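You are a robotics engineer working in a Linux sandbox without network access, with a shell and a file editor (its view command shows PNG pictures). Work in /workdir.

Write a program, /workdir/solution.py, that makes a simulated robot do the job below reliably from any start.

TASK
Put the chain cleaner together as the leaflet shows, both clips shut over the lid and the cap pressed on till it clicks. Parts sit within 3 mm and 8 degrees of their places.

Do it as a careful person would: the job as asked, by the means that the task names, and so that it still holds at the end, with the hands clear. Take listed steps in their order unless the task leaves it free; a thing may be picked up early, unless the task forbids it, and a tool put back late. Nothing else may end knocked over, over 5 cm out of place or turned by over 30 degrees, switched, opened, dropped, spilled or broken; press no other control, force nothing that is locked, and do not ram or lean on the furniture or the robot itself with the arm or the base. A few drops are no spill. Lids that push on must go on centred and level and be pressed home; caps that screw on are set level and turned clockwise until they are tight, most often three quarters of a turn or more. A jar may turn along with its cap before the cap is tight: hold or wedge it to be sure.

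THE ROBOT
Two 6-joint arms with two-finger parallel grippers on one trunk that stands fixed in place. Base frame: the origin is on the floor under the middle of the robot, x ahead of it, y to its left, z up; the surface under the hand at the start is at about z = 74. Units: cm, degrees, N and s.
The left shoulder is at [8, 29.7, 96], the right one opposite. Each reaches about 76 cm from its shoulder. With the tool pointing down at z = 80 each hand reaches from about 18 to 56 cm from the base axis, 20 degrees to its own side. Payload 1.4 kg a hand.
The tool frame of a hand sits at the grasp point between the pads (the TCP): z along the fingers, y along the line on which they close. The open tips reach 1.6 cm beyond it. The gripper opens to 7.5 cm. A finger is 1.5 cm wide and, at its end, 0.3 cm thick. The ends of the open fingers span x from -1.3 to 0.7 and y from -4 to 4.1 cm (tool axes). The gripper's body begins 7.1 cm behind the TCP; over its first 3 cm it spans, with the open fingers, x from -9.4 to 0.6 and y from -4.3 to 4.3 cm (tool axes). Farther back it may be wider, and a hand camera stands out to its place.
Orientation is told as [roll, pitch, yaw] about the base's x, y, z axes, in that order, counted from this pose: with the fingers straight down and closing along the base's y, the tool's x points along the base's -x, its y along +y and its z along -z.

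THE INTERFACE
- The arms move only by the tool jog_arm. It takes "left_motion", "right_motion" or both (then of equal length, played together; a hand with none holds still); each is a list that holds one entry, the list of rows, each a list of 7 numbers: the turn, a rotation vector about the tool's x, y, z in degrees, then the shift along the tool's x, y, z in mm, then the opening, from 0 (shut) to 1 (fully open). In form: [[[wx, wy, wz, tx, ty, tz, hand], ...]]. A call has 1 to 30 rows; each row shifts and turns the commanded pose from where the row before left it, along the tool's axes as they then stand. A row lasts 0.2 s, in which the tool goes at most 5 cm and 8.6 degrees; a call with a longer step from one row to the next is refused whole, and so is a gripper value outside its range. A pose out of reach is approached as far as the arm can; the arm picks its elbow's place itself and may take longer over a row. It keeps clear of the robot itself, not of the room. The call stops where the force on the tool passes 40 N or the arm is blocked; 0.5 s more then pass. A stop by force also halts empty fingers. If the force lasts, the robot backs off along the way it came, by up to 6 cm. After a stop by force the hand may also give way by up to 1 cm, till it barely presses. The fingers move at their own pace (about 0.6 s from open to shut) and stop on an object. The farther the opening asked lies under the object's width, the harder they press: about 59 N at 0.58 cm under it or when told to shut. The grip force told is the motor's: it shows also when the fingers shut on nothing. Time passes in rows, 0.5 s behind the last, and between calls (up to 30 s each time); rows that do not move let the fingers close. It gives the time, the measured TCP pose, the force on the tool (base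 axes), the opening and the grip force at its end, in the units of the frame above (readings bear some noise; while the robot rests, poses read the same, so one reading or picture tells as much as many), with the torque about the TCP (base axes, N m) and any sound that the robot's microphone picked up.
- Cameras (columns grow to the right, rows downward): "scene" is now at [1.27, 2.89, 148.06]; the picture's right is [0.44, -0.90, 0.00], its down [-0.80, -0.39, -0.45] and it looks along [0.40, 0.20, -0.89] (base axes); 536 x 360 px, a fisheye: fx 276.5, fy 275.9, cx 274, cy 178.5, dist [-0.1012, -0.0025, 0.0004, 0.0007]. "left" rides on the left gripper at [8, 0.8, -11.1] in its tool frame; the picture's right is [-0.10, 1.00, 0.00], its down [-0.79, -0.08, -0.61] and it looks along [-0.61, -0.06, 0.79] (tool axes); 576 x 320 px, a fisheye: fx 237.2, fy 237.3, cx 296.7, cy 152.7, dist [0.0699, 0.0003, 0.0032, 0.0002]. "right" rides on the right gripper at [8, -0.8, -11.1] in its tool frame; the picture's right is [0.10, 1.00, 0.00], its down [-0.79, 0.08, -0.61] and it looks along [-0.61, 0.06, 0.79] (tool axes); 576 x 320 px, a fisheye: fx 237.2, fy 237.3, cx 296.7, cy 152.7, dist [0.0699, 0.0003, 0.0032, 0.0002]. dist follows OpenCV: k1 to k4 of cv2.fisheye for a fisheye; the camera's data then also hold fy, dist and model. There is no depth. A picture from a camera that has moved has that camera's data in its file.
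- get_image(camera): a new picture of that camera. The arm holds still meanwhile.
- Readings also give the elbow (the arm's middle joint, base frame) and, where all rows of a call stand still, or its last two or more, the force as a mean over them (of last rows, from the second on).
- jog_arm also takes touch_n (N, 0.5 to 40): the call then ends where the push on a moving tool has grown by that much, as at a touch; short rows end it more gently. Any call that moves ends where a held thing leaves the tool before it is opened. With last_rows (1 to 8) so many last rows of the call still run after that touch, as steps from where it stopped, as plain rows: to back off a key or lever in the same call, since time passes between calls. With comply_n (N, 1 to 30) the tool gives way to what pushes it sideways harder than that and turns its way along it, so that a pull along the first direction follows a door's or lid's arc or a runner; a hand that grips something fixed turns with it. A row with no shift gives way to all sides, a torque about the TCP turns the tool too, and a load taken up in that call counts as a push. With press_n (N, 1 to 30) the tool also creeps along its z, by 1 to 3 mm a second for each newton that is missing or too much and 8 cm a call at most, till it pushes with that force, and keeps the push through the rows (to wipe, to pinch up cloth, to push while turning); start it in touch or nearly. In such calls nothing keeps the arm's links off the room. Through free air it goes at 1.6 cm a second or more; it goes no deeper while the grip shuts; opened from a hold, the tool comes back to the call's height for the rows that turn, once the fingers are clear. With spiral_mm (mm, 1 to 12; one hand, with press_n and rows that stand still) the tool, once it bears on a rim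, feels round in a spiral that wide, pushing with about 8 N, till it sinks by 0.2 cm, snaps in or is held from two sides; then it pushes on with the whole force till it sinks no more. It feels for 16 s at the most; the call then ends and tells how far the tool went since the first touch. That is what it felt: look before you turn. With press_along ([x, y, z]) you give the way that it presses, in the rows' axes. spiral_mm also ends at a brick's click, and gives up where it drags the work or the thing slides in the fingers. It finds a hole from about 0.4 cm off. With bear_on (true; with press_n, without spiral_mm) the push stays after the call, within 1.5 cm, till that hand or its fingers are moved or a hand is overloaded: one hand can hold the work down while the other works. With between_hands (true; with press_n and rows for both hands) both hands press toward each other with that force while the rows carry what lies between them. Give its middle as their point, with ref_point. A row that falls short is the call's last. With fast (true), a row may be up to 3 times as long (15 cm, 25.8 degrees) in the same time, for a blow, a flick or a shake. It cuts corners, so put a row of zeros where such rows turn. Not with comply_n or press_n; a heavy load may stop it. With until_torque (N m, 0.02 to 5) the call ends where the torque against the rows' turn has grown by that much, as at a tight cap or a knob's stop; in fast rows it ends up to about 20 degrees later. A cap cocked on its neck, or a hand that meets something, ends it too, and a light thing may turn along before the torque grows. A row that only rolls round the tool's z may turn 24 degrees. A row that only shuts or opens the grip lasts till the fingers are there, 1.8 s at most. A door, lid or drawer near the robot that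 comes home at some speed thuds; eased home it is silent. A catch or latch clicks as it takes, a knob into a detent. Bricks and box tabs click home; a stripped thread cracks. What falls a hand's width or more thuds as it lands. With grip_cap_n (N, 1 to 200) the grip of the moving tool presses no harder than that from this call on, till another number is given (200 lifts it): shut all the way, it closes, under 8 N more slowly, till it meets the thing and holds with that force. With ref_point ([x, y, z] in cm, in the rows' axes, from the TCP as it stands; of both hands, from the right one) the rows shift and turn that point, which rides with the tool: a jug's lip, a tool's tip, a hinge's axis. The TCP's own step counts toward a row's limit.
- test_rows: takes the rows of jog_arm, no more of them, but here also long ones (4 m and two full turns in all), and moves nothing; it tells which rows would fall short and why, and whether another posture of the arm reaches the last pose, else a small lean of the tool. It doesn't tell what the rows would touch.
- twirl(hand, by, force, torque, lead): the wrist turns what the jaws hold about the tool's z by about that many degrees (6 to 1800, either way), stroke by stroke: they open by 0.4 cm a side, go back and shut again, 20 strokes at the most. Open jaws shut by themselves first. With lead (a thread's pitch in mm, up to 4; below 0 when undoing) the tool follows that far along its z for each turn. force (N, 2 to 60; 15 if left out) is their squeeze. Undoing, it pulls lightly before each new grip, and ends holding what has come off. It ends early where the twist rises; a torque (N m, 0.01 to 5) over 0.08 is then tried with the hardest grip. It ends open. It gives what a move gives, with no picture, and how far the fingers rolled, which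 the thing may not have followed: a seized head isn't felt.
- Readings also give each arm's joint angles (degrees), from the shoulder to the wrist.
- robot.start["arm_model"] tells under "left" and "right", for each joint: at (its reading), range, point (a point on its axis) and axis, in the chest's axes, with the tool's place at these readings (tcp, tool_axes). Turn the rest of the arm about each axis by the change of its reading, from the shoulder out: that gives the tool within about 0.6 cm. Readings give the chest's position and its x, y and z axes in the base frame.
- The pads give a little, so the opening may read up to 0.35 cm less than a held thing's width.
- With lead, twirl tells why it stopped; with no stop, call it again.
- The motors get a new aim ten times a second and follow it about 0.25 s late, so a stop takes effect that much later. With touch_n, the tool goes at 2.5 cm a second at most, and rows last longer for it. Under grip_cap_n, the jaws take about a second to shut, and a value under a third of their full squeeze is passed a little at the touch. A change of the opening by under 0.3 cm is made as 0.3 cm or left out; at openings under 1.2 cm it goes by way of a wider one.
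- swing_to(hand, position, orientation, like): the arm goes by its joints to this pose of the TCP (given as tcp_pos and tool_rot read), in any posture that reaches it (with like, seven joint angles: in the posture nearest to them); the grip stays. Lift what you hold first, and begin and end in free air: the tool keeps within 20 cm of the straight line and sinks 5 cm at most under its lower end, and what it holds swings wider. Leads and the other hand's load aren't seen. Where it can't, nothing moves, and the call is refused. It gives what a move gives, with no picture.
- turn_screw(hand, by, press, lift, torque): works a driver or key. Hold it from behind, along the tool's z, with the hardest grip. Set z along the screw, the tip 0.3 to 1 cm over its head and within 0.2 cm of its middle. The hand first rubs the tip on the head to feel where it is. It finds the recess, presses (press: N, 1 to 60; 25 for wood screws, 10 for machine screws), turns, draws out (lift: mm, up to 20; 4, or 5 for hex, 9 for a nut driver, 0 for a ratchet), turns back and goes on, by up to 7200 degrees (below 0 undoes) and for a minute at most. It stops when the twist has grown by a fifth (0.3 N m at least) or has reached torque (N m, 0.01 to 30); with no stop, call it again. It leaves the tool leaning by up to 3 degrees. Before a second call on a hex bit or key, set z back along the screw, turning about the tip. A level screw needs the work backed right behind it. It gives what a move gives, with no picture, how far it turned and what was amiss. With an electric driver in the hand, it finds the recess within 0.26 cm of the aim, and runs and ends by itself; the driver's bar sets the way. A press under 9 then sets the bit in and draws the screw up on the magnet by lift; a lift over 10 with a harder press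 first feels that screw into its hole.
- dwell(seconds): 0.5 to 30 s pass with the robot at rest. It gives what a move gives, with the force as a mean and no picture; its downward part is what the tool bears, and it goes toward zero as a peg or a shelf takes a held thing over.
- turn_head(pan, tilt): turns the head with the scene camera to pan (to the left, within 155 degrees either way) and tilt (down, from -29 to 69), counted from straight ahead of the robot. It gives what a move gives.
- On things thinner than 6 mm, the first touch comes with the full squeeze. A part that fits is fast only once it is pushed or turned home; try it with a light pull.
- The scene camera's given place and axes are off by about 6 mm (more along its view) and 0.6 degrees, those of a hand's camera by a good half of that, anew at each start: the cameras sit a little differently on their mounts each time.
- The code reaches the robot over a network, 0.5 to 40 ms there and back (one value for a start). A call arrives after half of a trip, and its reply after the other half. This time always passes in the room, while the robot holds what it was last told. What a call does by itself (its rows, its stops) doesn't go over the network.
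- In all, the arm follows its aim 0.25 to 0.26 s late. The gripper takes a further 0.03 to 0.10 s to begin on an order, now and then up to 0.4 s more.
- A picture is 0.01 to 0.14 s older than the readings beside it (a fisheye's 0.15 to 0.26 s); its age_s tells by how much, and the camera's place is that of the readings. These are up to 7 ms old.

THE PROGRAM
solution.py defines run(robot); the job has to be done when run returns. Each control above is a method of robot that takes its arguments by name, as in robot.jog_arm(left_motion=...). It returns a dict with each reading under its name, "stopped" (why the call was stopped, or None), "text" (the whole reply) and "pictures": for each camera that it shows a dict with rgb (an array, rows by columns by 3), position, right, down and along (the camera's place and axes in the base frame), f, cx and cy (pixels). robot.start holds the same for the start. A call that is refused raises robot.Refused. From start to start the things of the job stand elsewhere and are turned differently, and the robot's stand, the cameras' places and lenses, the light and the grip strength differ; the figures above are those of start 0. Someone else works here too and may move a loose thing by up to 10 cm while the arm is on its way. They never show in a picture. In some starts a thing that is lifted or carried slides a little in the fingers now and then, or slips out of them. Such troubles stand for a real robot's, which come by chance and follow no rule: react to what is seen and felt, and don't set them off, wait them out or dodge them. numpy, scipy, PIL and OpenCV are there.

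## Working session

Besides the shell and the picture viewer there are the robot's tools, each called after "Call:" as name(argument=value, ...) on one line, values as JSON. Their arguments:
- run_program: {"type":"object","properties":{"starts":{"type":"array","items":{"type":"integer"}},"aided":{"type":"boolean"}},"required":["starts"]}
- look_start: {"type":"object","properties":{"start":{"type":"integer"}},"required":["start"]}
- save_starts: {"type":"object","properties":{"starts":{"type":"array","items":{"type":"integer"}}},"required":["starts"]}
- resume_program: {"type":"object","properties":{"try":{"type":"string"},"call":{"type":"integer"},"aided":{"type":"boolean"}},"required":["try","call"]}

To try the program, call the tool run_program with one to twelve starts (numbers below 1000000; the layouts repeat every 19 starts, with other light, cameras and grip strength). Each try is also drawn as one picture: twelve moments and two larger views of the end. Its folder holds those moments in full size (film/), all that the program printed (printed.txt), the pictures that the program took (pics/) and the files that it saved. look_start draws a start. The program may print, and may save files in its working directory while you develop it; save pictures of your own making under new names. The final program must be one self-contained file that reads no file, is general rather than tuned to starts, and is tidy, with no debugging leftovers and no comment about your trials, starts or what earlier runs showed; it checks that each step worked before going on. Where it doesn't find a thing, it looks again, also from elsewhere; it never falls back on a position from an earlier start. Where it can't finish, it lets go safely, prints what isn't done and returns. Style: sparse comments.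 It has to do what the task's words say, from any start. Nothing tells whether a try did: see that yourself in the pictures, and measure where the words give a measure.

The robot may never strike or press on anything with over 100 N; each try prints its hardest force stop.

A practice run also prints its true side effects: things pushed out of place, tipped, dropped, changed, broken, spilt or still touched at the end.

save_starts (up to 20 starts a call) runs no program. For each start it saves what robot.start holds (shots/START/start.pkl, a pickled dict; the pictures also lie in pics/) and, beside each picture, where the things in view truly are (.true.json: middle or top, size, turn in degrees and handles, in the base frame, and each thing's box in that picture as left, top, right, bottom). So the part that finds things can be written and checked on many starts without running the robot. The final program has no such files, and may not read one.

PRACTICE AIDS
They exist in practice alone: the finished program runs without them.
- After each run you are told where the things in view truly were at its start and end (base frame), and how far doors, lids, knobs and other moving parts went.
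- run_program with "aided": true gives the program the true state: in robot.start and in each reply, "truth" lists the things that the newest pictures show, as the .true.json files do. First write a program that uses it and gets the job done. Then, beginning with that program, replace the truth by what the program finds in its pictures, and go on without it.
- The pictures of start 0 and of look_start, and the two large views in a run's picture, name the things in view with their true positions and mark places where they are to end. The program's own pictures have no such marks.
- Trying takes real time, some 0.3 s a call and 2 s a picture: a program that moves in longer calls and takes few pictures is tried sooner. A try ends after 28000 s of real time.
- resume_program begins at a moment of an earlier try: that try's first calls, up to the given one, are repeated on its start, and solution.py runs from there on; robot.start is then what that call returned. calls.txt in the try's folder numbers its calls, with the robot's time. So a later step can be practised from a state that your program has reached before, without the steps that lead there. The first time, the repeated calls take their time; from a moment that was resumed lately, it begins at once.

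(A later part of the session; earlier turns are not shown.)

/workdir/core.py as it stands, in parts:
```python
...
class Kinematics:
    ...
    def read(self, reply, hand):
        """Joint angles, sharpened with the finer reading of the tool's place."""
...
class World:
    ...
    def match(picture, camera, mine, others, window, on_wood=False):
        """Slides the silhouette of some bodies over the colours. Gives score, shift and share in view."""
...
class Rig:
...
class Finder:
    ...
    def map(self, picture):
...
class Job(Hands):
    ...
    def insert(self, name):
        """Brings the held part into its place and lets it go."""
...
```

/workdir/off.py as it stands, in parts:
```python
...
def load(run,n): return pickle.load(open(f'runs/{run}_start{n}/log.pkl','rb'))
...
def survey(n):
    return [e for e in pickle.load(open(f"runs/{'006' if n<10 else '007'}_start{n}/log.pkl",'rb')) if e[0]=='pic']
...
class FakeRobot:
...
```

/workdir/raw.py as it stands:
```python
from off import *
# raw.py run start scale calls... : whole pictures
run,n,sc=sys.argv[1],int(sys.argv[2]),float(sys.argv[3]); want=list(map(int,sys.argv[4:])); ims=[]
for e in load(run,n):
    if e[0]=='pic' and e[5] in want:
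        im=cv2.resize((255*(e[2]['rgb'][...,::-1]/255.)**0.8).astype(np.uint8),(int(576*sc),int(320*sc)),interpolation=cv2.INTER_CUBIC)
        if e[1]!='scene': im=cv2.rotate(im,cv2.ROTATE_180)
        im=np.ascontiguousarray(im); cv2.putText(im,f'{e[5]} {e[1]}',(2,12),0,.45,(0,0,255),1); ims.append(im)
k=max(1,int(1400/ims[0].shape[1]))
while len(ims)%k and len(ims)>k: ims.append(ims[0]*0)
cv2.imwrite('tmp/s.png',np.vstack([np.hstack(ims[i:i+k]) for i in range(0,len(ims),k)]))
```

```bash
cd /workdir && for s in 4 5 7 8 9 10 11; do echo "== $s"; awk '/STEP fit \(.lid/{p=1} /STEP shut/{p=0} p' runs/028_start$s/log.txt | grep -a "took\|FAILED\|HOP\|SEATED\|move\|set down" | sed 's/HOP lid//; s/\[ */[/g; s/  */ /g; s/ \[[^]]*\] \[/[/' | cut -c1-50 | tr '\n' '|' | cut -c1-1500; echo; done
```

```text
== 4
 move lid left 2.0 [41.5 41. ] -30| took lid width 1.25 18.7| FAILED the left arm stopped: stopped in row 9 (le| move lid left 2.0 [41.5 41. ] -30| took lid width 1.27 18.3| set down -0.05 0.4| took lid width 4.37 22.4| 0 4[-0.1 -0.3 -0. ] 0.2| 1 1[-0.2 -0.1 -0.1] 0.2| 2 7[-0.3 -0.3 -0. ] -0.2| 3 3[-0.2 -0.2 0.1] -1.1| 4 4[-0.1 0.1 -0. ] 1.0| 5 2[0.1 0.5 -0.5] 0.8| 6 1[-0.4 -0.2 0.4] 0.9| 7 4[-0.2 1. 0.3] 0.7| 8 3[0.7 0.3 0.2] 0.7| 9 6[-0. 0.6 -0.4] 0.7| 10 3[-0.3 0.3 -0.7] 0.5| 11 1[-0.2 -0.4 0.7] 0.4| FAILED the lid does not go in| set down -0.13 0.6| took lid width 4.37 21.6| 0 4[1.3 0.1 -0.2] 1.5| 1 1[0.6 0.9 -0.1] 1.7| 2 2[-0.5 0.4 0.1] 1.9| 3 2[0.3 1. 0.1] 1.9| 4 2[0.4 -0.2 0.1] 1.4| 5 2[-0.1 -0.2 -0.2] 1.3| 6 0[-0.3 -0.1 0.7] 1.7| 7 2[-0.3 0.2 -0.8] 1.6| 8 3[-0.9 -0.6 0.1] 1.4| 9 8[-1. -0.9 0.3] 1.2| 10 2[-1. -0. 0.4] 1.5| 11 0[-0.5 0.1 0.5] 1.5| FAILED the lid does not go in| set down 0.03 0.2| took lid width 4.37 22.8| 0 0[1.4 0.4 -0. ] 1.3| 1 1[0.4 0.1 -0.1] 1.4|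 2 1[0.4 0.5 -0.1] 2.0| 3 6[-0.1 -0.3 -0. ] 2.4| 4 5[2.1 -0.2 0.5] 1.9| 5 3[0.7 -0.1 0.4] 2.1| 6 2[0.7 0.3 0.2] 1.7| 7 6[0.1 -0.5 0.2] 1.9| 8 3[0.7 0.6 -0.5] 1.8| 9 5[0.4 0.1 -0. ] 1.5| 10 3[-1.1 0.1 0.2] 1.7| 11 1[-0.5 0.8 -0.5] 2.1| FAILED the lid does not go in| set down 0.11 0.0| took lid width 4.37 22.0| 0 4[1.1 -0.2 -0.1] 1.3| 1 3[0.3 0.1 -0. ] 1.3| 2 3[0.3 0.1 -0.1] 2.1| 3 1[0.4 -0.6 0.3] 1.9| 4 2[-0.7 0.7 -0.2] 1.6| 5 1[-0.6 0.7 0.4] 1.8| 6 2[-0.3 0.2 -0.1] 1.8| 7 1[0. 0.4 0.6] 1.7| 8 2[-0.1 -0.3 -0.

== 5
 took lid width 4.36 19.2| 0 1[0.5 -0.2 -0.2] 0.9| 1 4[0.5 -0. 0.2] 0.6| 2 2[0.3 -0.9 -0.2] 0.0| 3 3[0.6 0.2 -0.1] 0.4| 4 2[0.2 -0.5 -0.1] 0.5| 5 1[0.1 -0.2 -0.1] 0.5| 6 2[0.1 0.1 0.4] 0.6| 7 3[-0.5 0.5 -0.2] 1.0| 8 2[0. -0.3 0.2] 1.0| 9 3[-0.4 -0.2 -0.7] 1.0| 10 5[-1.1 -0.1 0.3] 1.2| 11 2[-0.8 0.4 0. ] 1.3| FAILED the lid does not go in| set down 0.05 0.3| took lid width 4.36 17.8| 0 0[1.1 0.3 0. ] 0.5| 1 1[-0.1 0.5 0. ] 1.0| 2 5[0. 0.3 -0.1] 1.0| 3 1[0.1 0.1 -0.1] 1.2| 4 2[0.7 -0.5 -0. ] 1.0| 5 3[-0.5 0.2 0.5] 0.7| 6 4[-1. -0.9 0. ] 0.9| 7 0[-0.5 -0.6 0. ] 0.8| 8 4[0.5 0.7 -0.7] 0.8| 9 1[-0.3 -0.5 0.4] 0.8| 10 8[-0.8 0.2 -0.4] 0.9| 11 1[0.1 0.1 -0.9] 0.9| FAILED the lid does not go in| set down 0.03 0.6| took lid width 4.92 17.8| FAILED the lid is not in the fingers| FAILED the left arm stopped: stopped in row 1 (le| took lid width 4.36 17.7| 0 0[0.4 0.2 -0. ] 0.6| 1 8[-0.6 -0.1 0.3] 0.8| 2 7[-0.4 0. -0.1] 0.1| 3 1[0.1 -0.7 -0.1] 0.5| 4 3[0.4 -0.4 0.4] 0.4| 5 1[-0.5 0. -0.6] -2.2| SEATED lid [-0. 0.3 0.6] 0.1|

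== 7
 move lid left 0.5 [34. 3.5] -30| took lid width 4.91 18.3| FAILED the lid is not in the fingers| move lid left 0.5 [34. 3.5] -30| took lid width 4.91 17.9| FAILED the lid is not in the fingers| move lid left 0.5 [34. 3.5] -30| took lid width 4.38 17.8| set down 0.06 0.6| took lid width 4.91 18.1| FAILED the lid is not in the fingers| took lid width 4.38 17.6| 0 5[1.4 -0.1 -0. ] 1.0| 1 1[0.1 -0.4 -0.1] 1.1| 2 4[0.1 -0.6 0.2] 1.3| 3 3[0. 0. -0.2] 1.4| 4 1[-0.1 -1. -0. ] 1.0| 5 2[-0.4 -0.3 0.1] 1.4| 6 3[-0.3 -1. 0.2] 1.1| 7 4[-0.6 -0.5 0.2] 1.3| 8 1[0.7 -0.4 0.2] 1.5| 9 4[-1.1 -0.4 0.2] 1.7| 10 2[0.2 -0.2 0.1] 1.5| 11 6[-0.8 0.1 0.1] 2.0| FAILED the lid does not go in| set down 0.16 0.1| took lid width 4.91 18.0| FAILED the lid is not in the fingers| took lid width 4.91 17.5| FAILED the lid is not in the fingers| took lid width 4.91 17.9| FAILED the lid is not in the fingers|

== 8
 move lid left 1.5 [44. 41.] 30| took lid width 4.9 17.9| FAILED the lid is not in the fingers| move lid left 1.3 [44. 33.5] 0| took lid width 4.9 17.0| FAILED the lid is not in the fingers| move lid left 1.0 [41.5 33.5] 0| took lid width 4.9 17.5| FAILED the lid is not in the fingers| move lid left 1.0 [41.5 33.5] 0| took lid width 4.94 17.5| FAILED the lid is not in the fingers| move lid left 0.9 [41.5 33.5] 0| took lid width 4.37 17.6| set down 0.1 0.2| took lid width 4.91 17.3| FAILED the lid is not in the fingers| FAILED the left arm stopped: stopped in row 3 (le| took lid width 4.37 17.1| 0 2[0.3 0.8 -0.1] 1.1| 1 6[-0.8 1.1 -0. ] 1.2| 2 3[-0.2 0.5 0.2] 1.1| 3 1[-1. 0.1 0.1] 1.1| 4 5[-0. -0. -0.1] 0.9| 5 1[-0.6 -0.4 0.3] 1.0| 6 4[-0.8 -0.2 -0.2] -1.8| SEATED lid [-0.2 -0.1 0.4] 0.4|

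== 9
 move lid right 2.8 [49. 21.] -30| took lid width 1.16 21.3| FAILED the right hand cannot reach there| set down -0.05 0.7| took lid width 4.37 22.1| 0 7[-0.4 -0.9 -0.2] -1.2| 1 2[-0. -0.6 0.1] -2.0| 2 2[0. 0.1 0.1] 0.4| 3 2[0.3 0.3 -0.4] 0.4| 4 1[-0.2 0.1 0.4] 0.5| 5 3[-0.6 0. -0.4] -1.9| SEATED lid [-0.2 0. 0.6] 0.7|

== 10
 move lid left 1.7 [39. -1.5] -30| took lid width 4.35 19.4| set down 0.37 0.4| took lid width 4.36 19.5| 0 0[0.6 -0.8 -0.1] 1.9| 1 4[0.7 0. -0.2] 2.3| 2 5[0. -0.4 -0. ] 2.1| 3 6[0.4 0.2 -0. ] 1.8| 4 4[-0.7 0.6 0.4] 2.2| 5 0[-0.8 0.5 0.3] 2.2| 6 6[-0.4 0.5 -0.5] 1.9| 7 4[-0.7 -0.5 0.4] 1.6| 8 3[-0.4 0.6 0.5] 1.6| 9 2[-1. -0.6 -0.3] 0.7| 10 3[-0.2 -0.3 0.1] 2.3| 11 3[0.1 0.4 -0.5] 2.0| FAILED the lid does not go in| set down 0.09 0.8| took lid width 4.36 19.8| 0 6[0.9 0.2 -0.1] 1.3| 1 2[1. -0.5 -0.2] 1.0| 2 4[0.8 0.2 0.2] 0.7| 3 3[-0. -0.1 0. ] -2.5| SEATED lid [-0.2 -0.2 0.8] 0.8|

== 11
 took lid width 4.9 18.2| FAILED the lid is not in the fingers| took lid width 4.9 20.1| FAILED the lid is not in the fingers| took lid width 4.36 21.3| 0 8[1.4 0.2 0.1] -0.2| 1 7[0.3 -0. 0. ] -0.6| 2 5[3.2 -0. 0. ] -1.9| 3 8[2.8 0.1 0.3] 0.2| 4 8[-2.2 0.8 0. ] -0.8| 5 4[-0.3 0.2 0. ] -0.5| 6 8[-0.4 -0. 0.5] -1.8| 7 2[1.8 2.3 -0.1] -2.6| SEATED lid [0. -0.2 1.3] 0.2|
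```

```bash
cd /workdir && export OMP_NUM_THREADS=1 OPENBLAS_NUM_THREADS=1 && awk '/STEP fit \(.lid.,\) 2/{p=1} /STEP fit \(.lid.,\) 3/{p=0} p' runs/028_start4/log.txt | cut -c1-130 | tail -32
```

```text
      [617] r lid 0.58 tub 0.64 rel.err [2.8 0.1 1.4] 2.0 true [ 3.5 -0.1  9. ] y-2 t1
      MOVED lid 0.76
      [622] l lid 0.95 tub 0.53 rel.err [-2.7 -0.1  1.3] 1.8 true [-0.9  0.4  8. ] y-2 t1
      [623] r lid 0.58 tub 0.63 rel.err [-2.7 -0.2  1.1] 1.8 true [-0.9  0.4  8. ] y-2 t1
    HOP lid 0 4 [-0. -0. -0.] [ 1.3  0.1 -0.2] 1.5
    HOP lid 1 1 [-0. -0. -0.] [ 0.6  0.9 -0.1] 1.7
      [633] l lid 0.93 tub 0.64 rel.err [-3.4 -0.   1.6] 2.1 true [5.4 0.5 9. ] y-2 t1
      [634] r lid 0.56 tub 0.63 rel.err [-3.4 -0.   1.5] 2.1 true [5.4 0.5 9. ] y-2 t1
    HOP lid 2 2 [-0. -0. -0.] [-0.5  0.4  0.1] 1.9
    HOP lid 3 2 [ 0.  -0.2  0.1] [0.3 1.  0.1] 1.9
      [643] l lid 0.93 tub 0.66 rel.err [-2.6  0.2  1.3] 2.2 true [4.4 0.2 8. ] y-2 t1
      [644] r lid 0.51 tub 0.62 rel.err [-2.6  0.2  1.3] 2.1 true [4.4 0.2 8. ] y-2 t1
    HOP lid 4 2 [ 0.  -0.2  0.1] [ 0.4 -0.2  0.1] 1.4
    HOP lid 5 2 [-0.2 -0.1 -0.2] [-0.1 -0.2 -0.2] 1.3
      [653] l lid 0.93 tub 0.55 rel.err [-2.3 -1.2  1.7] 2.8 true [4.1 1.1 8. ] y-2 t1
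      [654] r lid 0.51 tub 0.63 rel.err [-2.2 -1.2  1.6] 2.7 true [4.1 1.1 8. ] y-2 t1
    HOP lid 6 0 [ 0.1 -0.   0.5] [-0.3 -0.1  0.7] 1.7
    HOP lid 7 2 [-0.2  0.2 -0.5] [-0.3  0.2 -0.8] 1.6
      [661] l lid 0.91 tub 0.64 rel.err [-2.4 -1.6  1.4] 1.9 true [ 4.5  2.5 10. ] y-3 t1
      [662] r lid 0.60 tub 0.73 rel.err [-2.4 -1.7  1.2] 1.8 true [ 4.5  2.5 10. ] y-3 t1
    HOP lid 8 3 [-0.1 -0.5  0.1] [-0.9 -0.6  0.1] 1.4
    HOP lid 9 8 [0.2 0.  0.3] [-1.  -0.9  0.3] 1.2
      [678] l lid 0.93 tub 0.54 rel.err [-2.9 -1.1  1.5] 2.5 true [4.2 0.3 8. ] y-1 t1
      [679] r lid 0.52 tub 0.62 rel.err [-2.8 -1.1  1.5] 2.4 true [4.2 0.3 8. ] y-1 t1
    HOP lid 10 2 [0.2 0.  0.3] [-1.  -0.   0.4] 1.5
    HOP lid 11 0 [0.2 0.  0.3] [-0.5  0.1  0.5] 1.5
  FAILED the lid does not go in
  <checkpoint 685 failed>
      MOVED lid 0.79
      [692] l lid 0.96 err [-2.8 -6.5  0.8] -0.0
    set down 0.03 0.2
      [697] l lid 0.87 err [-2.6 -6.6  0.5] -0.5
```

```bash
cd /workdir && export OMP_NUM_THREADS=1 OPENBLAS_NUM_THREADS=1 && python3 show.py 028 4 lid,tub,+25 3 622 623 643 644
```

```text
(no output)
```

View /workdir/tmp/s.png

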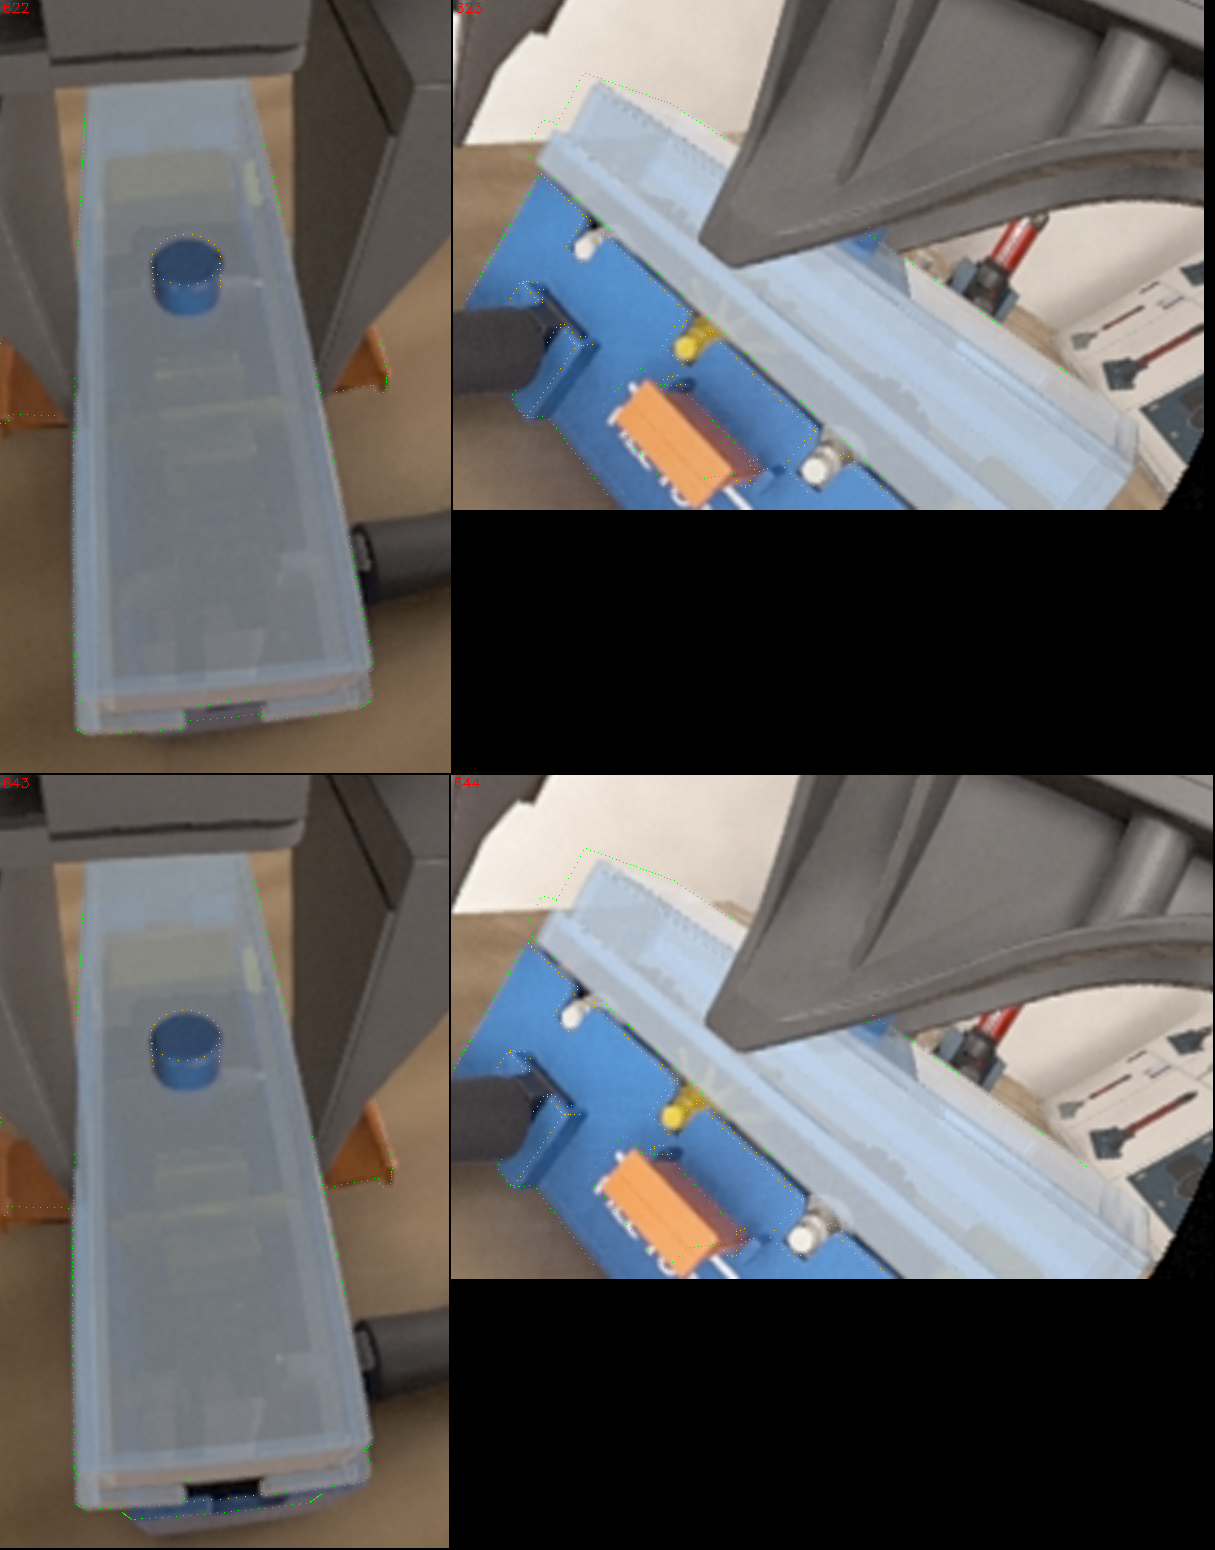

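```bash
cd /workdir && cat > relerr.py <<'E'
import sys,re,numpy as np
run=sys.argv[1]; import glob
np.set_printoptions(precision=1,suppress=True,linewidth=200)
want=sys.argv[2:] or ['magnet','sponge','brush 1','paddle','brush 2','handle','lid','cap']
R={}
for d in sorted(glob.glob(f'runs/{run}_start*'),key=lambda d:int(d.split('start')[1])):
    cur=[];hops=0;last=None
    for l in open(d+'/log.txt'):
        m=re.match(r' *\[(\d+)\] r (\w+(?: \d)?) ([\d.]+) tub ([\d.]+).*rel.err \[(.*?)\] (\S+) true \[(.*?)\]',l)
        if m: last=(int(m.group(1)),[*map(float,m.group(5).split()),float(m.group(6))])
        if 'HOP' in l:
            name=re.match(r' *HOP (\w+(?: \d(?= \d+ \d))?)',l).group(1); hops+=1
            if last: cur.append(last); last=None
        if hops and ('FAILED' in l or 'SEATED' in l):
            if cur: R.setdefault(name,[]).append(f"{d.split('start')[1]}@{cur[0][0]}:{hops}{'!' if 'FAILED' in l else ''}"+str(np.mean([c[1] for c in cur],0)).replace('  ',' ').replace('[ ','[').replace(' ]',']'))
            cur=[];hops=0
for k in want: print(k,' '.join(R.get(k,[])),'\n')
E
python3 relerr.py 028 | sed 's/  */ /g'
```

```text
magnet 4@159:1[-0.7 -0.3 0.1 0.6] 5@163:1![-0.2 -1.7 -4.1 -0.3] 5@233:2[-0.2 0.2 0. -0.8] 6@145:1[-0.3 -0.2 -0.4 0.2] 7@168:1[-0.1 -0.1 -0.5 0.3] 8@113:1[0.1 -0.5 -0.4 0.4] 9@146:1[0.4 -0.1 0.1 0.] 10@175:12![-0.6 -2.1 0.4 1.1] 10@371:2[-0.5 -1. -0.2 1.9] 11@134:12![0.4 1.7 -0.3 -1.8] 11@318:4[1.5 1.7 -0.1 -1.4] 12@231:12![0.2 -0.3 -0.2 0.6] 12@449:12![0.3 -0.5 0.5 0.7] 12@634:12![0.2 -0.6 0.2 0.8] 12@817:12![0.1 -1.1 0.1 0.8] 12@1002:12![0.1 -0.9 -0.1 0.4] 12@1187:12![-0.2 0.7 2.1 0.3] 12@1372:12![0.1 1. 0.4 0.1] 13@131:1![0.4 -0.8 0.2 -0.1] 13@203:12![-0. -0.4 0.4 -0.4] 13@391:12![0. -0.2 0.3 0.3] 13@600:8![-0.2 3.2 -1.6 -0.3] 

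sponge 4@203:3[0.6 -0.6 -0.5 -0.5] 5@297:1![-0.1 0.7 -0.8 -0.7] 5@348:1[0.4 0.4 -1.3 -0.4] 6@241:2[-0.6 -0.3 -1. 0.] 7@220:1![0. -1.2 0.1 -0.6] 7@273:1[0. -0.9 -0.1 -0.3] 8@164:1[0.3 -1.1 -0.4 0.] 9@191:1[0.1 -0.8 -0.4 -0.4] 10@440:1[0.5 -1.7 -1. -0.5] 11@397:1[-0.9 2.2 0.1 0.3] 

brush 1 4@288:1[-0.4 0.3 -0.3 -0.3] 5@395:1[0.4 -0.2 0.2 0.4] 6@287:1[0. 0.2 -0.1 -0.4] 7@316:1[-0.3 -0.2 0.3 -0.9] 8@217:1[0.7 0.9 0.1 -3.1] 9@242:1[-0.8 0.3 0.2 0.5] 10@490:1[0.4 0.7 0.1 0.] 11@469:1[-0.3 -1.6 0.3 -0.1] 

paddle 4@326:1[-0.1 0. 0.2 0.3] 5@433:1[-0.4 -0.3 -0.3 0.] 6@327:1[-1.2 0.3 0.2 0.8] 7@361:1[0.2 -0.8 -0.1 -0.1] 8@257:1[0.4 0.1 0.1 0.] 9@285:1[0.2 -0.4 -0.3 -1.] 10@529:1![0.1 0.3 0.1 -0.6] 10@587:1[0.1 -0.3 -0.1 0.] 11@524:1[-0.5 -1. -0.5 -0.8] 

brush 2 4@363:1[0. 0.6 0. 0.2] 5@470:1[-0.3 -0.5 0.4 0.2] 6@373:1[-0.8 0.4 0.1 0.4] 7@403:1[0. -1.2 0.4 -0.2] 8@298:1[-0.6 0. 0.6 -0.3] 9@348:1[-0.6 -0.5 -0.5 -0.5] 10@652:1[-0.1 -0.3 -0.2 -0.5] 11@568:1[-0.6 -0.4 0. -0.2] 

handle 4@400:7[0.1 -0.3 0.4 0.4] 5@534:3[0.1 -0.8 0.4 -0.8] 6@415:12![-0.3 -0.6 0.6 0.2] 7@449:11[-0.8 -0.4 0.3 0.3] 8@359:12![-0.6 0.3 0. 0.3] 8@447:12![-0.8 -0.2 0.5 -0.3] 8@539:10[-0.8 -0.3 0.4 -0.2] 9@439:9[-0.8 -0.6 0.2 -0.3] 10@695:7[-1.1 -0.2 0.5 -0.2] 11@640:8[0.8 -1.2 0.7 -0.] 

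lid 4@512:12![-1.1 -0.8 0.3 1.3] 4@623:12![-2.7 -0.7 1.4 2.1] 4@721:12![-0.8 -0.4 0.5 2.2] 4@827:12![-2.4 -0.9 0.5 2.6] 4@926:12![-2.1 -0.6 0.5 3.1] 4@1024:7[-1.1 -0.4 0.8 0.2] 5@590:12![-2.4 -0.2 0.6 -2.6] 5@695:12![-0.6 -0.4 0.4 1.2] 5@820:6[-0. -0.4 0.3 0.] 7@601:12![-2.1 -0.1 0.1 -2.9] 8@713:7[0. -0.6 0.2 1.2] 9@576:6[-0.2 -0.1 0. -0.3] 10@792:12![0.7 -0.7 0.9 -0.8] 10@912:4[0.1 -0.5 0. -1.1] 11@753:8[-1. -1.4 1.5 0.6] 

cap 4@1080:12![-0.2 0. 0.4 -0.1] 5@867:1[0.2 -0.4 0.8 -0.4] 8@763:1[1.2 -0.8 0.5 -0.2] 9@622:1[0.1 -0.5 0.6 0.1] 10@951:1[0.5 -0.5 1. 0.] 11@836:1[-0.6 -1.6 0.4 -0.2] 
```

```bash
cd /workdir && export OMP_NUM_THREADS=1 OPENBLAS_NUM_THREADS=1 && awk '/\[43[0-9]\]/{p=1} /checkpoint 5[0-9][0-9] failed/{p=0} p' runs/028_start12/log.txt | cut -c1-125 | head -32;  python3 show.py 028 12 magnet,tub,+22 5 448 449 459 460 468 469
```

```text
   [430] jog_arm None stops so far: 2, the hardest at 47 N
   [431] jog_arm None stops so far: 2, the hardest at 47 N
      [432] l magnet 0.87 tub 0.64 rel.err [0.7 1.7 3.7] 0.5 true [  8.5 -10.2  54.5] y-30 t2
      view (np.float64(5.340185046147519), array([ 23.6,  39.3, 107.5,  -0.6,  53.8,  10.5]), array([ 25.4,  78.4,  18.8, -50
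   [434] jog_arm None stops so far: 2, the hardest at 47 N
      [435] l magnet 0.87 tub 0.65 rel.err [0.7 1.6 3.7] 0.5 true [  8.5 -10.2  54.5] y-30 t2
      [436] r magnet 0.69 tub 0.79 rel.err [0.7 1.2 2.9] 0.6 true [  8.5 -10.2  54.5] y-30 t2
   [437] jog_arm None stops so far: 2, the hardest at 47 N
      [438] l magnet 0.86 tub 0.56 rel.err [0.7 1.2 3.4] 0.6 true [ 7.2 -9.7 27.5] y-29 t1
      [439] r magnet 0.62 tub 0.81 rel.err [0.7 1.3 3.7] 0.6 true [ 7.2 -9.7 27.5] y-29 t1
   [440] jog_arm None stops so far: 2, the hardest at 47 N
   [441] jog_arm None stops so far: 2, the hardest at 47 N
   [442] jog_arm None stops so far: 2, the hardest at 47 N
   [443] jog_arm None stops so far: 2, the hardest at 47 N
   [444] jog_arm None stops so far: 2, the hardest at 47 N
   [445] jog_arm None stops so far: 2, the hardest at 47 N
   [446] jog_arm None stops so far: 2, the hardest at 47 N
   [447] jog_arm None stops so far: 2, the hardest at 47 N
      [448] l magnet 0.75 tub 0.51 rel.err [0.2 0.9 3.5] 0.6 true [ 5.  -7.4 18.5] y-31 t1
      MOVED magnet 0.52
      [449] r magnet 0.80 tub 0.80 rel.err [0.2 0.5 0.1] 0.6 true [ 5.  -7.4 18.5] y-31 t1
   [450] jog_arm None stops so far: 2, the hardest at 47 N
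   [451] jog_arm None stops so far: 2, the hardest at 47 N
   [452] jog_arm None stops so far: 2, the hardest at 47 N
   [453] jog_arm None stops so far: 2, the hardest at 47 N
   [454] jog_arm None stops so far: 2, the hardest at 47 N
   [455] jog_arm None stops so far: 2, the hardest at 47 N
   [456] jog_arm None stops so far: 2, the hardest at 47 N
   [457] jog_arm None stops so far: 2, the hardest at 47 N
   [458] jog_arm None stops so far: 2, the hardest at 47 N
    HOP magnet 0 8 [-0. -0. -0.] [ 0.3 -5.4  2.1] 1.5
   [459] jog_arm None stops so far: 2, the hardest at 47 N
```

View /workdir/tmp/s.png

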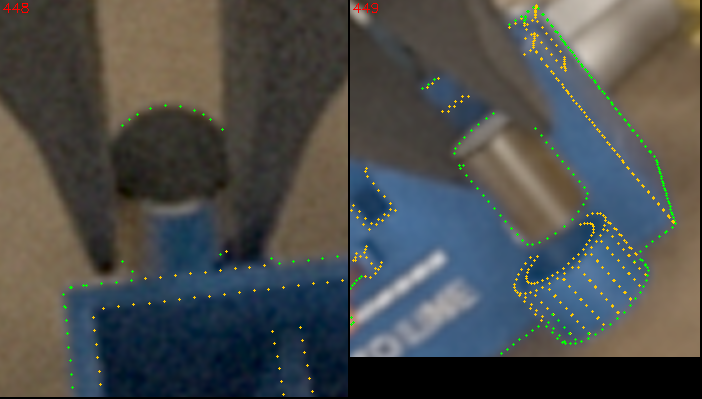

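View /workdir/runs/028_start12/film.png

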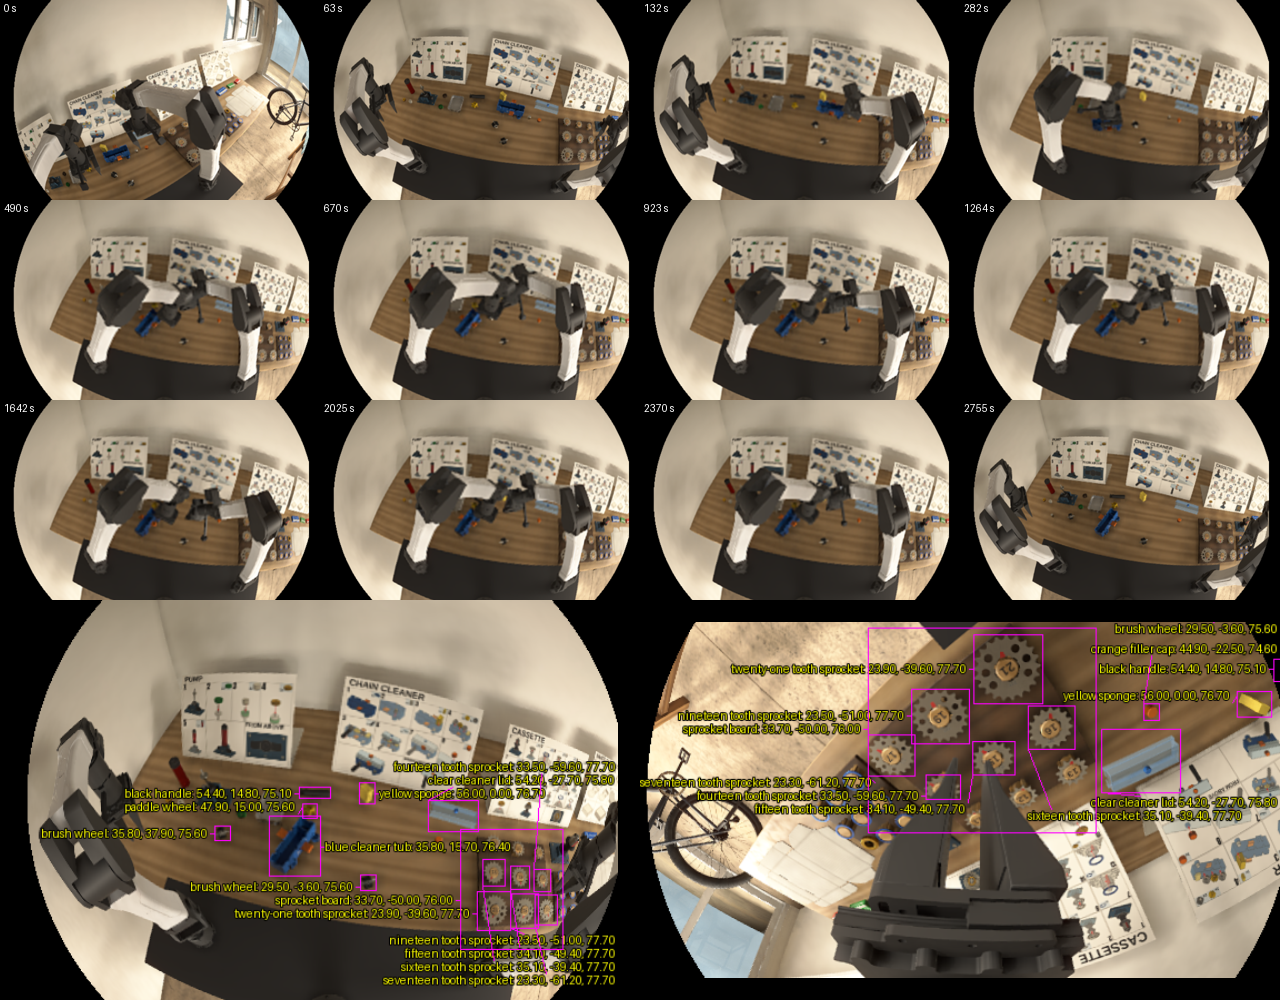

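```bash
cd /workdir && grep -av "stops so far: . *, the hardest at 47 N$" runs/028_start12/log.txt | grep -av identify | cut -c1-200 | head -24; grep -a "HOP" runs/028_start12/log.txt | sed 's/  */ /g' | awk 'NR%5==1' | head -12
```

```text
STEP prepare () 0
  <checkpoint 0 >
      [2] l
      [4] r
      [18] r
      [20] r brush 1 0.91 paddle 0.49 err [-1.5  2.8  0.5] 1.0
      [37] r tub 0.57 err [-2.7  2.5 -0. ] 0.8
      MOVED paddle 0.27
      [40] l tub 0.66 magnet 0.56 sponge 0.69 paddle 0.86 brush 2 0.55 cap 0.41 err [-0.7 -2.6 -0. ] 0.1
   [41] jog_arm stopped in row 24 (left hand): the force on the tool passed its limit at 40 N (the readings are from after the stop); the commanded pose is now the measured one stops so far: 1, the ha
  FAILED the left arm stopped: stopped in row 24 (left hand): the force on the tool passed its limit at 40 N (the readings are from after the stop); the commanded pose is now the measured one
  <checkpoint 41 failed>
   [42] jog_arm None stops so far: 1, the hardest at 40 N
STEP prepare () 1
  <checkpoint 42 >
   [43] jog_arm None stops so far: 1, the hardest at 40 N
      [44] l
   [45] jog_arm None stops so far: 1, the hardest at 40 N
      [46] r
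   [47] turn_head None stops so far: 1, the hardest at 40 N
   [48] dwell None stops so far: 1, the hardest at 40 N
   [50] turn_head None stops so far: 1, the hardest at 40 N
   [51] dwell None stops so far: 1, the hardest at 40 N
   [53] turn_head None stops so far: 1, the hardest at 40 N
 HOP magnet 0 8 [-0. -0. 0.] [ 2.7 -5.9 -3.4] 4.8
 HOP magnet 5 8 [-0. -0. 0.] [ 2.2 -5.4 -0.4] 8.1
 HOP magnet 10 8 [-0. -0. 0.] [ 1.3 -6.1 5.3] 10.6
 HOP magnet 3 8 [-0. -0. -0.] [ 1. -4.5 3.9] 5.0
 HOP magnet 8 8 [-0. -0. -0.] [ 1.1 -4.6 2.6] 10.0
 HOP magnet 1 8 [-0. 0. 0.] [ 1.2 -5.9 3.8] 4.5
 HOP magnet 6 8 [-0. 0. 0.] [ 2.1 -5.4 -1.4] 9.5
 HOP magnet 11 8 [-0. 0. 0.] [ 1.5 -5.7 1.5] 12.5
 HOP magnet 4 8 [-0. 0. 0.] [-4. -3.5 2.6] 8.5
 HOP magnet 9 8 [-0. 0. 0.] [-5.5 -3.1 2.9] 11.9
 HOP magnet 2 8 [ 0. -0. -0.] [ 0.4 -7. 3.1] 7.1
 HOP magnet 7 8 [ 0. -0. -0.] [-4.1 -6.4 2.5] 10.8
```

```bash
cd /workdir && export OMP_NUM_THREADS=1 OPENBLAS_NUM_THREADS=1 && cat > tmp/t.py <<'E'
import sys,re; sys.path.insert(0,'/workdir')
from off import *
r=FakeRobot(12); rig=Rig(r); kin=rig.arms['left'].kin
stops=[]
for e in load('028',12):
    if e[0]=='go' and (e[2]['stopped'] or e[4] in (39,42,431,437,440,441,442,443,444,445,446,447,450,451,452,453,456,457,458)):
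        print(e[4],e[2]['left_tcp_pos'],e[2]['left_tool_rot'],e[2]['left_ft_force'],(e[3]['left']-kin.read(e[2],'left')).round(1),kin.read(e[2],'left').round(0), bool(e[2]['stopped']))
    if e[0]=='pic' and e[5] in (40,): 
        for t in e[4]: print(t['name'],t['centre'],t.get('size'),end='; ')
        print()
E
python3 tmp/t.py; python3 raw.py 028 12 1.2 40 432 436 449
```

```text
39 [54.91, 13.23, 84.3] [-0.9, -14.4, -36.1] [-8.7, 2.7, -1.4] [-0.1  0.1 -0.2  0.6  0.1  0. ] [ 19.  60.  44.  62.  85. -17.] False
blue cleaner tub [47.9, -5.1, 76.4] [15.0, 6.6, 4.8]; round magnet [45.6, -16.3, 75.1] [1.6, 1.6, 2.2]; yellow sponge [56.0, 0.0, 76.7] [2.0, 3.6, 5.4]; brush wheel [29.5, -3.6, 75.6] [3.3, 4.4, 3.3]; paddle wheel [47.9, 15.0, 75.6] [3.3, 4.4, 3.3]; brush wheel [38.2, 2.0, 75.6] [3.3, 4.4, 3.3]; clear cleaner lid [54.2, -27.7, 75.8] [15.6, 5.0, 3.7]; black handle [54.4, 14.8, 75.1] [2.2, 8.9, 2.3]; orange filler cap [44.9, -22.5, 74.6] [2.1, 2.1, 1.3]; scrap tray [47.2, 25.8, 75.1] [7.5, 10.0, 2.2]; thirteen tooth sprocket [44.5, -40.2, 77.7] [5.5, 5.5, 0.2]; back orange clip [52.9, -6.5, 77.6] None; front orange clip [45.0, -5.6, 77.6] None; sixteen tooth sprocket [35.1, -39.4, 77.7] [6.7, 6.7, 0.2]; worn seal [51.7, 34.5, 74.5] [2.9, 2.9, 1.0]; new seal [43.7, 34.5, 74.5] [2.9, 2.9, 1.0]; 
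41 [37.67, 42.15, 83.17] [5.7, 2.1, 44.6] [-5.1, -2.8, -1.9] [-14.9   2.7   9.6   8.2  20.3  14.3] [-22.  34.  95.  55.  94.  23.] True
42 [37.36, 42.3, 87.3] [6.7, 3.1, 44.8] [-2.8, -0.7, -1.1] [ 0.2 -0.8  0.9 -1.8 -0.5 -0. ] [-22.  32.  89.  64.  95.  23.] False
79 [48.34, 42.75, 84.44] [21.0, -16.1, -12.2] [-3.7, -0.6, -0.4] [ 56.6  -6.8  13.2  17.9 -40.2   7.2] [-10.  32.  97.  28. 104. -22.] True
431 [40.3, 10.22, 82.8] [0.8, 6.5, -115.0] [1.9, 0.3, -1.6] [-0.4  1.4  2.  -2.3  2.1 -0.4] [ 39.  37.  93.  51.  97. -76.] False
437 [40.17, 10.31, 80.16] [0.6, 6.9, -114.4] [-0.8, 0.1, -2.0] [-0.5  1.7  1.4 -2.   2.2 -0.7] [ 39.  40.  95.  47.  97. -75.] False
440 [40.28, 10.39, 79.9] [0.0, 7.2, -116.6] [1.4, -1.1, -1.6] [-0.4  1.7  1.3 -1.9  2.1 -0.4] [ 39.  40.  95.  47.  97. -78.] False
441 [40.08, 10.48, 79.51] [-0.7, 7.4, -116.7] [1.6, -0.5, -3.0] [-0.5  1.6  1.3 -2.   1.9 -0.5] [ 39.  41.  95.  47.  97. -77.] False
442 [40.06, 10.52, 79.24] [-1.3, 7.4, -117.5] [-1.7, 1.4, -2.3] [-0.5  1.4  1.4 -2.1  2.2 -0.6] [ 39.  41.  95.  47.  97. -78.] False
443 [40.06, 10.5, 79.24] [-1.2, 7.4, -117.5] [-0.4, -0.2, -2.1] [-0.5  1.5  1.4 -2.   2.1 -0.5] [ 39.  41.  95.  47.  97. -78.] False
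444 [40.03, 10.52, 79.24] [-1.2, 7.4, -117.2] [-1.1, 0.5, -0.9] [-0.5  1.6  1.4 -2.1  2.2 -0.5] [ 39.  41.  95.  47.  97. -78.] False
445 [40.07, 10.5, 79.24] [-1.2, 7.4, -117.5] [0.2, -1.2, -2.5] [-0.5  1.6  1.4 -2.   2.2 -0.5] [ 39.  41.  95.  47.  97. -78.] False
446 [40.06, 10.56, 79.24] [-1.1, 7.4, -116.9] [1.0, -1.1, -0.4] [-0.4  1.6  1.4 -2.   2.2 -0.5] [ 39.  41.  95.  47.  97. -78.] False
447 [40.03, 10.53, 79.25] [-1.2, 7.4, -117.0] [0.9, -1.5, -3.0] [-0.5  1.5  1.4 -2.   2.  -0.5] [ 39.  41.  95.  47.  97. -78.] False
450 [39.67, 10.71, 78.85] [-1.8, 3.6, -112.7] [4.0, -1.1, -2.5] [-0.4  0.5  1.3 -2.   2.6 -0.6] [ 37.  41.  95.  47.  93. -75.] False
451 [39.78, 10.83, 78.94] [-1.7, 4.2, -112.7] [-2.3, 1.3, -3.6] [-0.4  0.5  1.5 -2.2  2.3 -0.7] [ 37.  41.  95.  47.  94. -75.] False
452 [39.84, 10.83, 78.95] [-1.7, 4.2, -113.1] [-1.1, 1.5, -4.0] [-0.4  0.6  1.4 -2.1  2.3 -0.6] [ 37.  41.  95.  47.  94. -76.] False
453 [39.87, 10.87, 78.95] [-1.7, 4.2, -113.0] [-0.3, 0.1, -3.5] [-0.3  0.6  1.5 -2.1  2.2 -0.4] [ 37.  41.  95.  47.  94. -76.] False
456 [39.83, 10.86, 78.96] [-1.6, 4.2, -112.6] [0.3, -1.8, -3.5] [-0.4  0.6  1.4 -2.1  2.1 -0.6] [ 37.  41.  95.  47.  94. -75.] False
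457 [39.85, 10.88, 78.95] [-1.6, 4.2, -112.7] [0.7, 0.0, -3.2] [-0.3  0.6  1.4 -2.1  2.1 -0.6] [ 37.  41.  95.  47.  94. -75.] False
458 [39.66, 10.96, 78.6] [-2.3, 4.3, -112.8] [-1.2, 1.0, -2.3] [-0.4  1.1  1.4 -1.6  2.2 -0.6] [ 37.  42.  95.  47.  94. -75.] False
```

View /workdir/tmp/s.png

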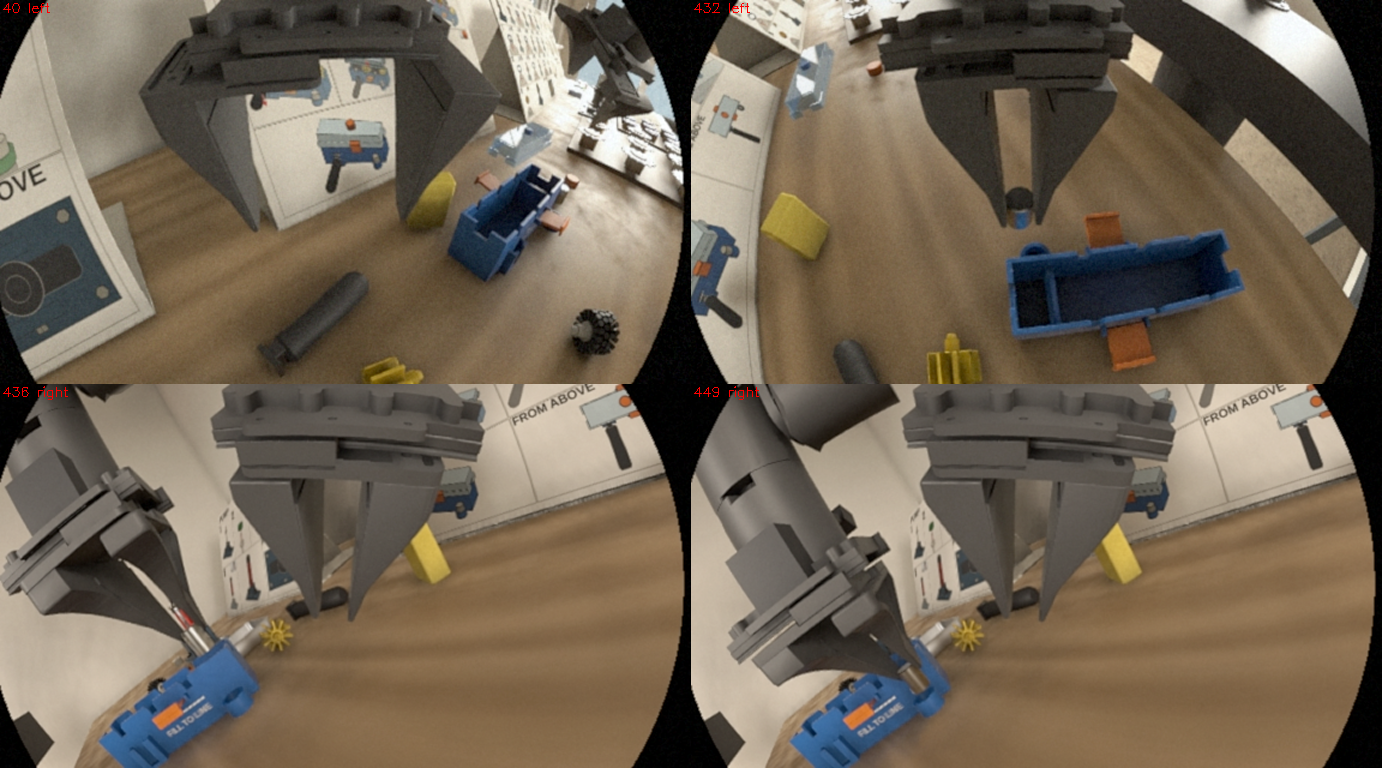

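```bash
cd /workdir && export OMP_NUM_THREADS=1 OPENBLAS_NUM_THREADS=1 && cat > tmp/t.py <<'E'
import sys,re; sys.path.insert(0,'/workdir')
from off import *
r=FakeRobot(12); rig=Rig(r); kin=rig.arms['left'].kin
last=None;k=0
for e in load('028',12):
    if e[0]=='go' and e[4]<200:
        if last is None or np.abs(e[3]['left']-last).max()>8 or e[4] in (80,):
            print(e[4],(e[3]['left']-kin.read(e[2],'left')).round(1),kin.read(e[2],'left').round(0), bool(e[2]['stopped']))
        last=e[3]['left']
import glob,json,collections
S={}
for n in range(19):
    for e in survey(n):
        for t in e[4] or []:
            if t.get('size'): S.setdefault(t['name'],(t['size'],round(t['centre'][2]-74,1),set()))[2].add(n)
for k,v in S.items(): print(k,v[0],v[1],len(v[2]),end=' | ')
E
python3 tmp/t.py; grep -a "\[79\]" runs/028_start12/log.txt; grep -n "swing_to" -r lib1.py exp_*.py | head -5
```

```text
1 [-0.1  0.4  0.2 -0.5 -0.6  0. ] [-45.  -6. 100.  85.  91.  -0.] False
39 [-0.1  0.1 -0.2  0.6  0.1  0. ] [ 19.  60.  44.  62.  85. -17.] False
41 [-14.9   2.7   9.6   8.2  20.3  14.3] [-22.  34.  95.  55.  94.  23.] True
42 [ 0.2 -0.8  0.9 -1.8 -0.5 -0. ] [-22.  32.  89.  64.  95.  23.] False
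43 [-0.8  0.1  1.8 -1.8 -1.8 -1.8] [-44.  -5.  98.  87.  93.   2.] False
72 [ 0.7 -1.1  1.5 -2.  -0.4  0.4] [ 15.  36.  95.  13.  80. -10.] False
74 [ 1.5 -0.4  0.5 -2.6 -1.7 -0.2] [-27.  29. 115.  64.  97. -59.] False
77 [ 0.6 -0.2 -0.1 -1.5 -1.2  0.4] [-21.  35.  94.  25.  92. -14.] False
79 [ 56.6  -6.8  13.2  17.9 -40.2   7.2] [-10.  32.  97.  28. 104. -22.] True
80 [ 0.4 -0.6  0.9 -1.8  1.9 -0.6] [-10.  29.  92.  37. 102. -21.] False
82 [ 1.2 -1.4  1.3 -1.6  2.3  0.8] [-45.  -4.  99.  86.  89.  -0.] False
105 [-0.1  0.4  2.8 -2.6  2.6 -1.7] [ 19.  52.  57.  51. 101.  45.] False
108 [ 1.3 -1.1  1.1 -1.5  2.3  1.2] [-45.  -4.  99.  86.  89.  -1.] False
134 [ 0.1  1.1  1.3 -2.   2.7 -0.2] [ 27.  22. 110.  46.  89. -42.] False
153 [-0.3  0.4  1.5 -2.2  1.8 -0.7] [ 25.  27. 107.  46.  90.  -1.] False
162 [-0.   2.1  1.9 -2.4  2.1 -0.2] [ 25.  23. 105.  50.  89.  -2.] False
165 [ 1.6 -1.2  1.3 -1.7  1.1  0.3] [-47.  -3.  99.  86.  90.  -1.] False
193 [-0.3  1.6  1.7 -1.7  1.3  0.6] [ 50.  45.  81.  60.  93. -26.] False
blue cleaner tub [15.0, 6.6, 4.8] 2.4 19 | round magnet [1.6, 1.6, 2.2] 1.1 19 | yellow sponge [2.0, 3.6, 5.4] 2.7 19 | brush wheel [3.3, 4.4, 3.3] 1.6 19 | paddle wheel [3.3, 4.4, 3.3] 1.6 19 | clear cleaner lid [15.6, 5.0, 3.7] 1.8 19 | black handle [2.2, 8.9, 2.3] 1.1 19 | orange filler cap [2.1, 2.1, 1.3] 0.6 15 | seventeen tooth sprocket [7.1, 7.1, 0.2] 3.7 15 | nineteen tooth sprocket [7.9, 7.9, 0.2] 3.7 14 | blue spacer [4.1, 4.1, 0.3] 3.1 14 | fourteen tooth sprocket [5.9, 5.9, 0.2] 3.7 15 | fifteen tooth sprocket [6.3, 6.3, 0.2] 3.7 9 | new seal [2.9, 2.9, 1.0] 0.5 4 | scrap tray [7.5, 10.0, 2.2] 1.1 4 | worn seal [2.9, 2.9, 1.0] 0.5 4 | leaflet [42.0, 19.3, 26.5] 13.3 4 | spacer board [18.0, 18.0, 3.4] 1.7 9 | twenty-one tooth sprocket [8.7, 8.7,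 0.2] 3.7 3 | sixteen tooth sprocket [6.7, 6.7, 0.2] 3.7 1 | sprocket board [29.0, 28.0, 4.0] 2.0 1 |    [79] jog_arm stopped in row 13 (left hand): the force on the tool passed its limit at 47 N (the readings are from after the stop); the commanded pose is now the measured one stops so far: 2, the hardest at 47 N | stopped in row 13 (left hand): the force on the tool passed its limit at 47 N (the readings are from after the stop); the commanded pose is now the measured one
```

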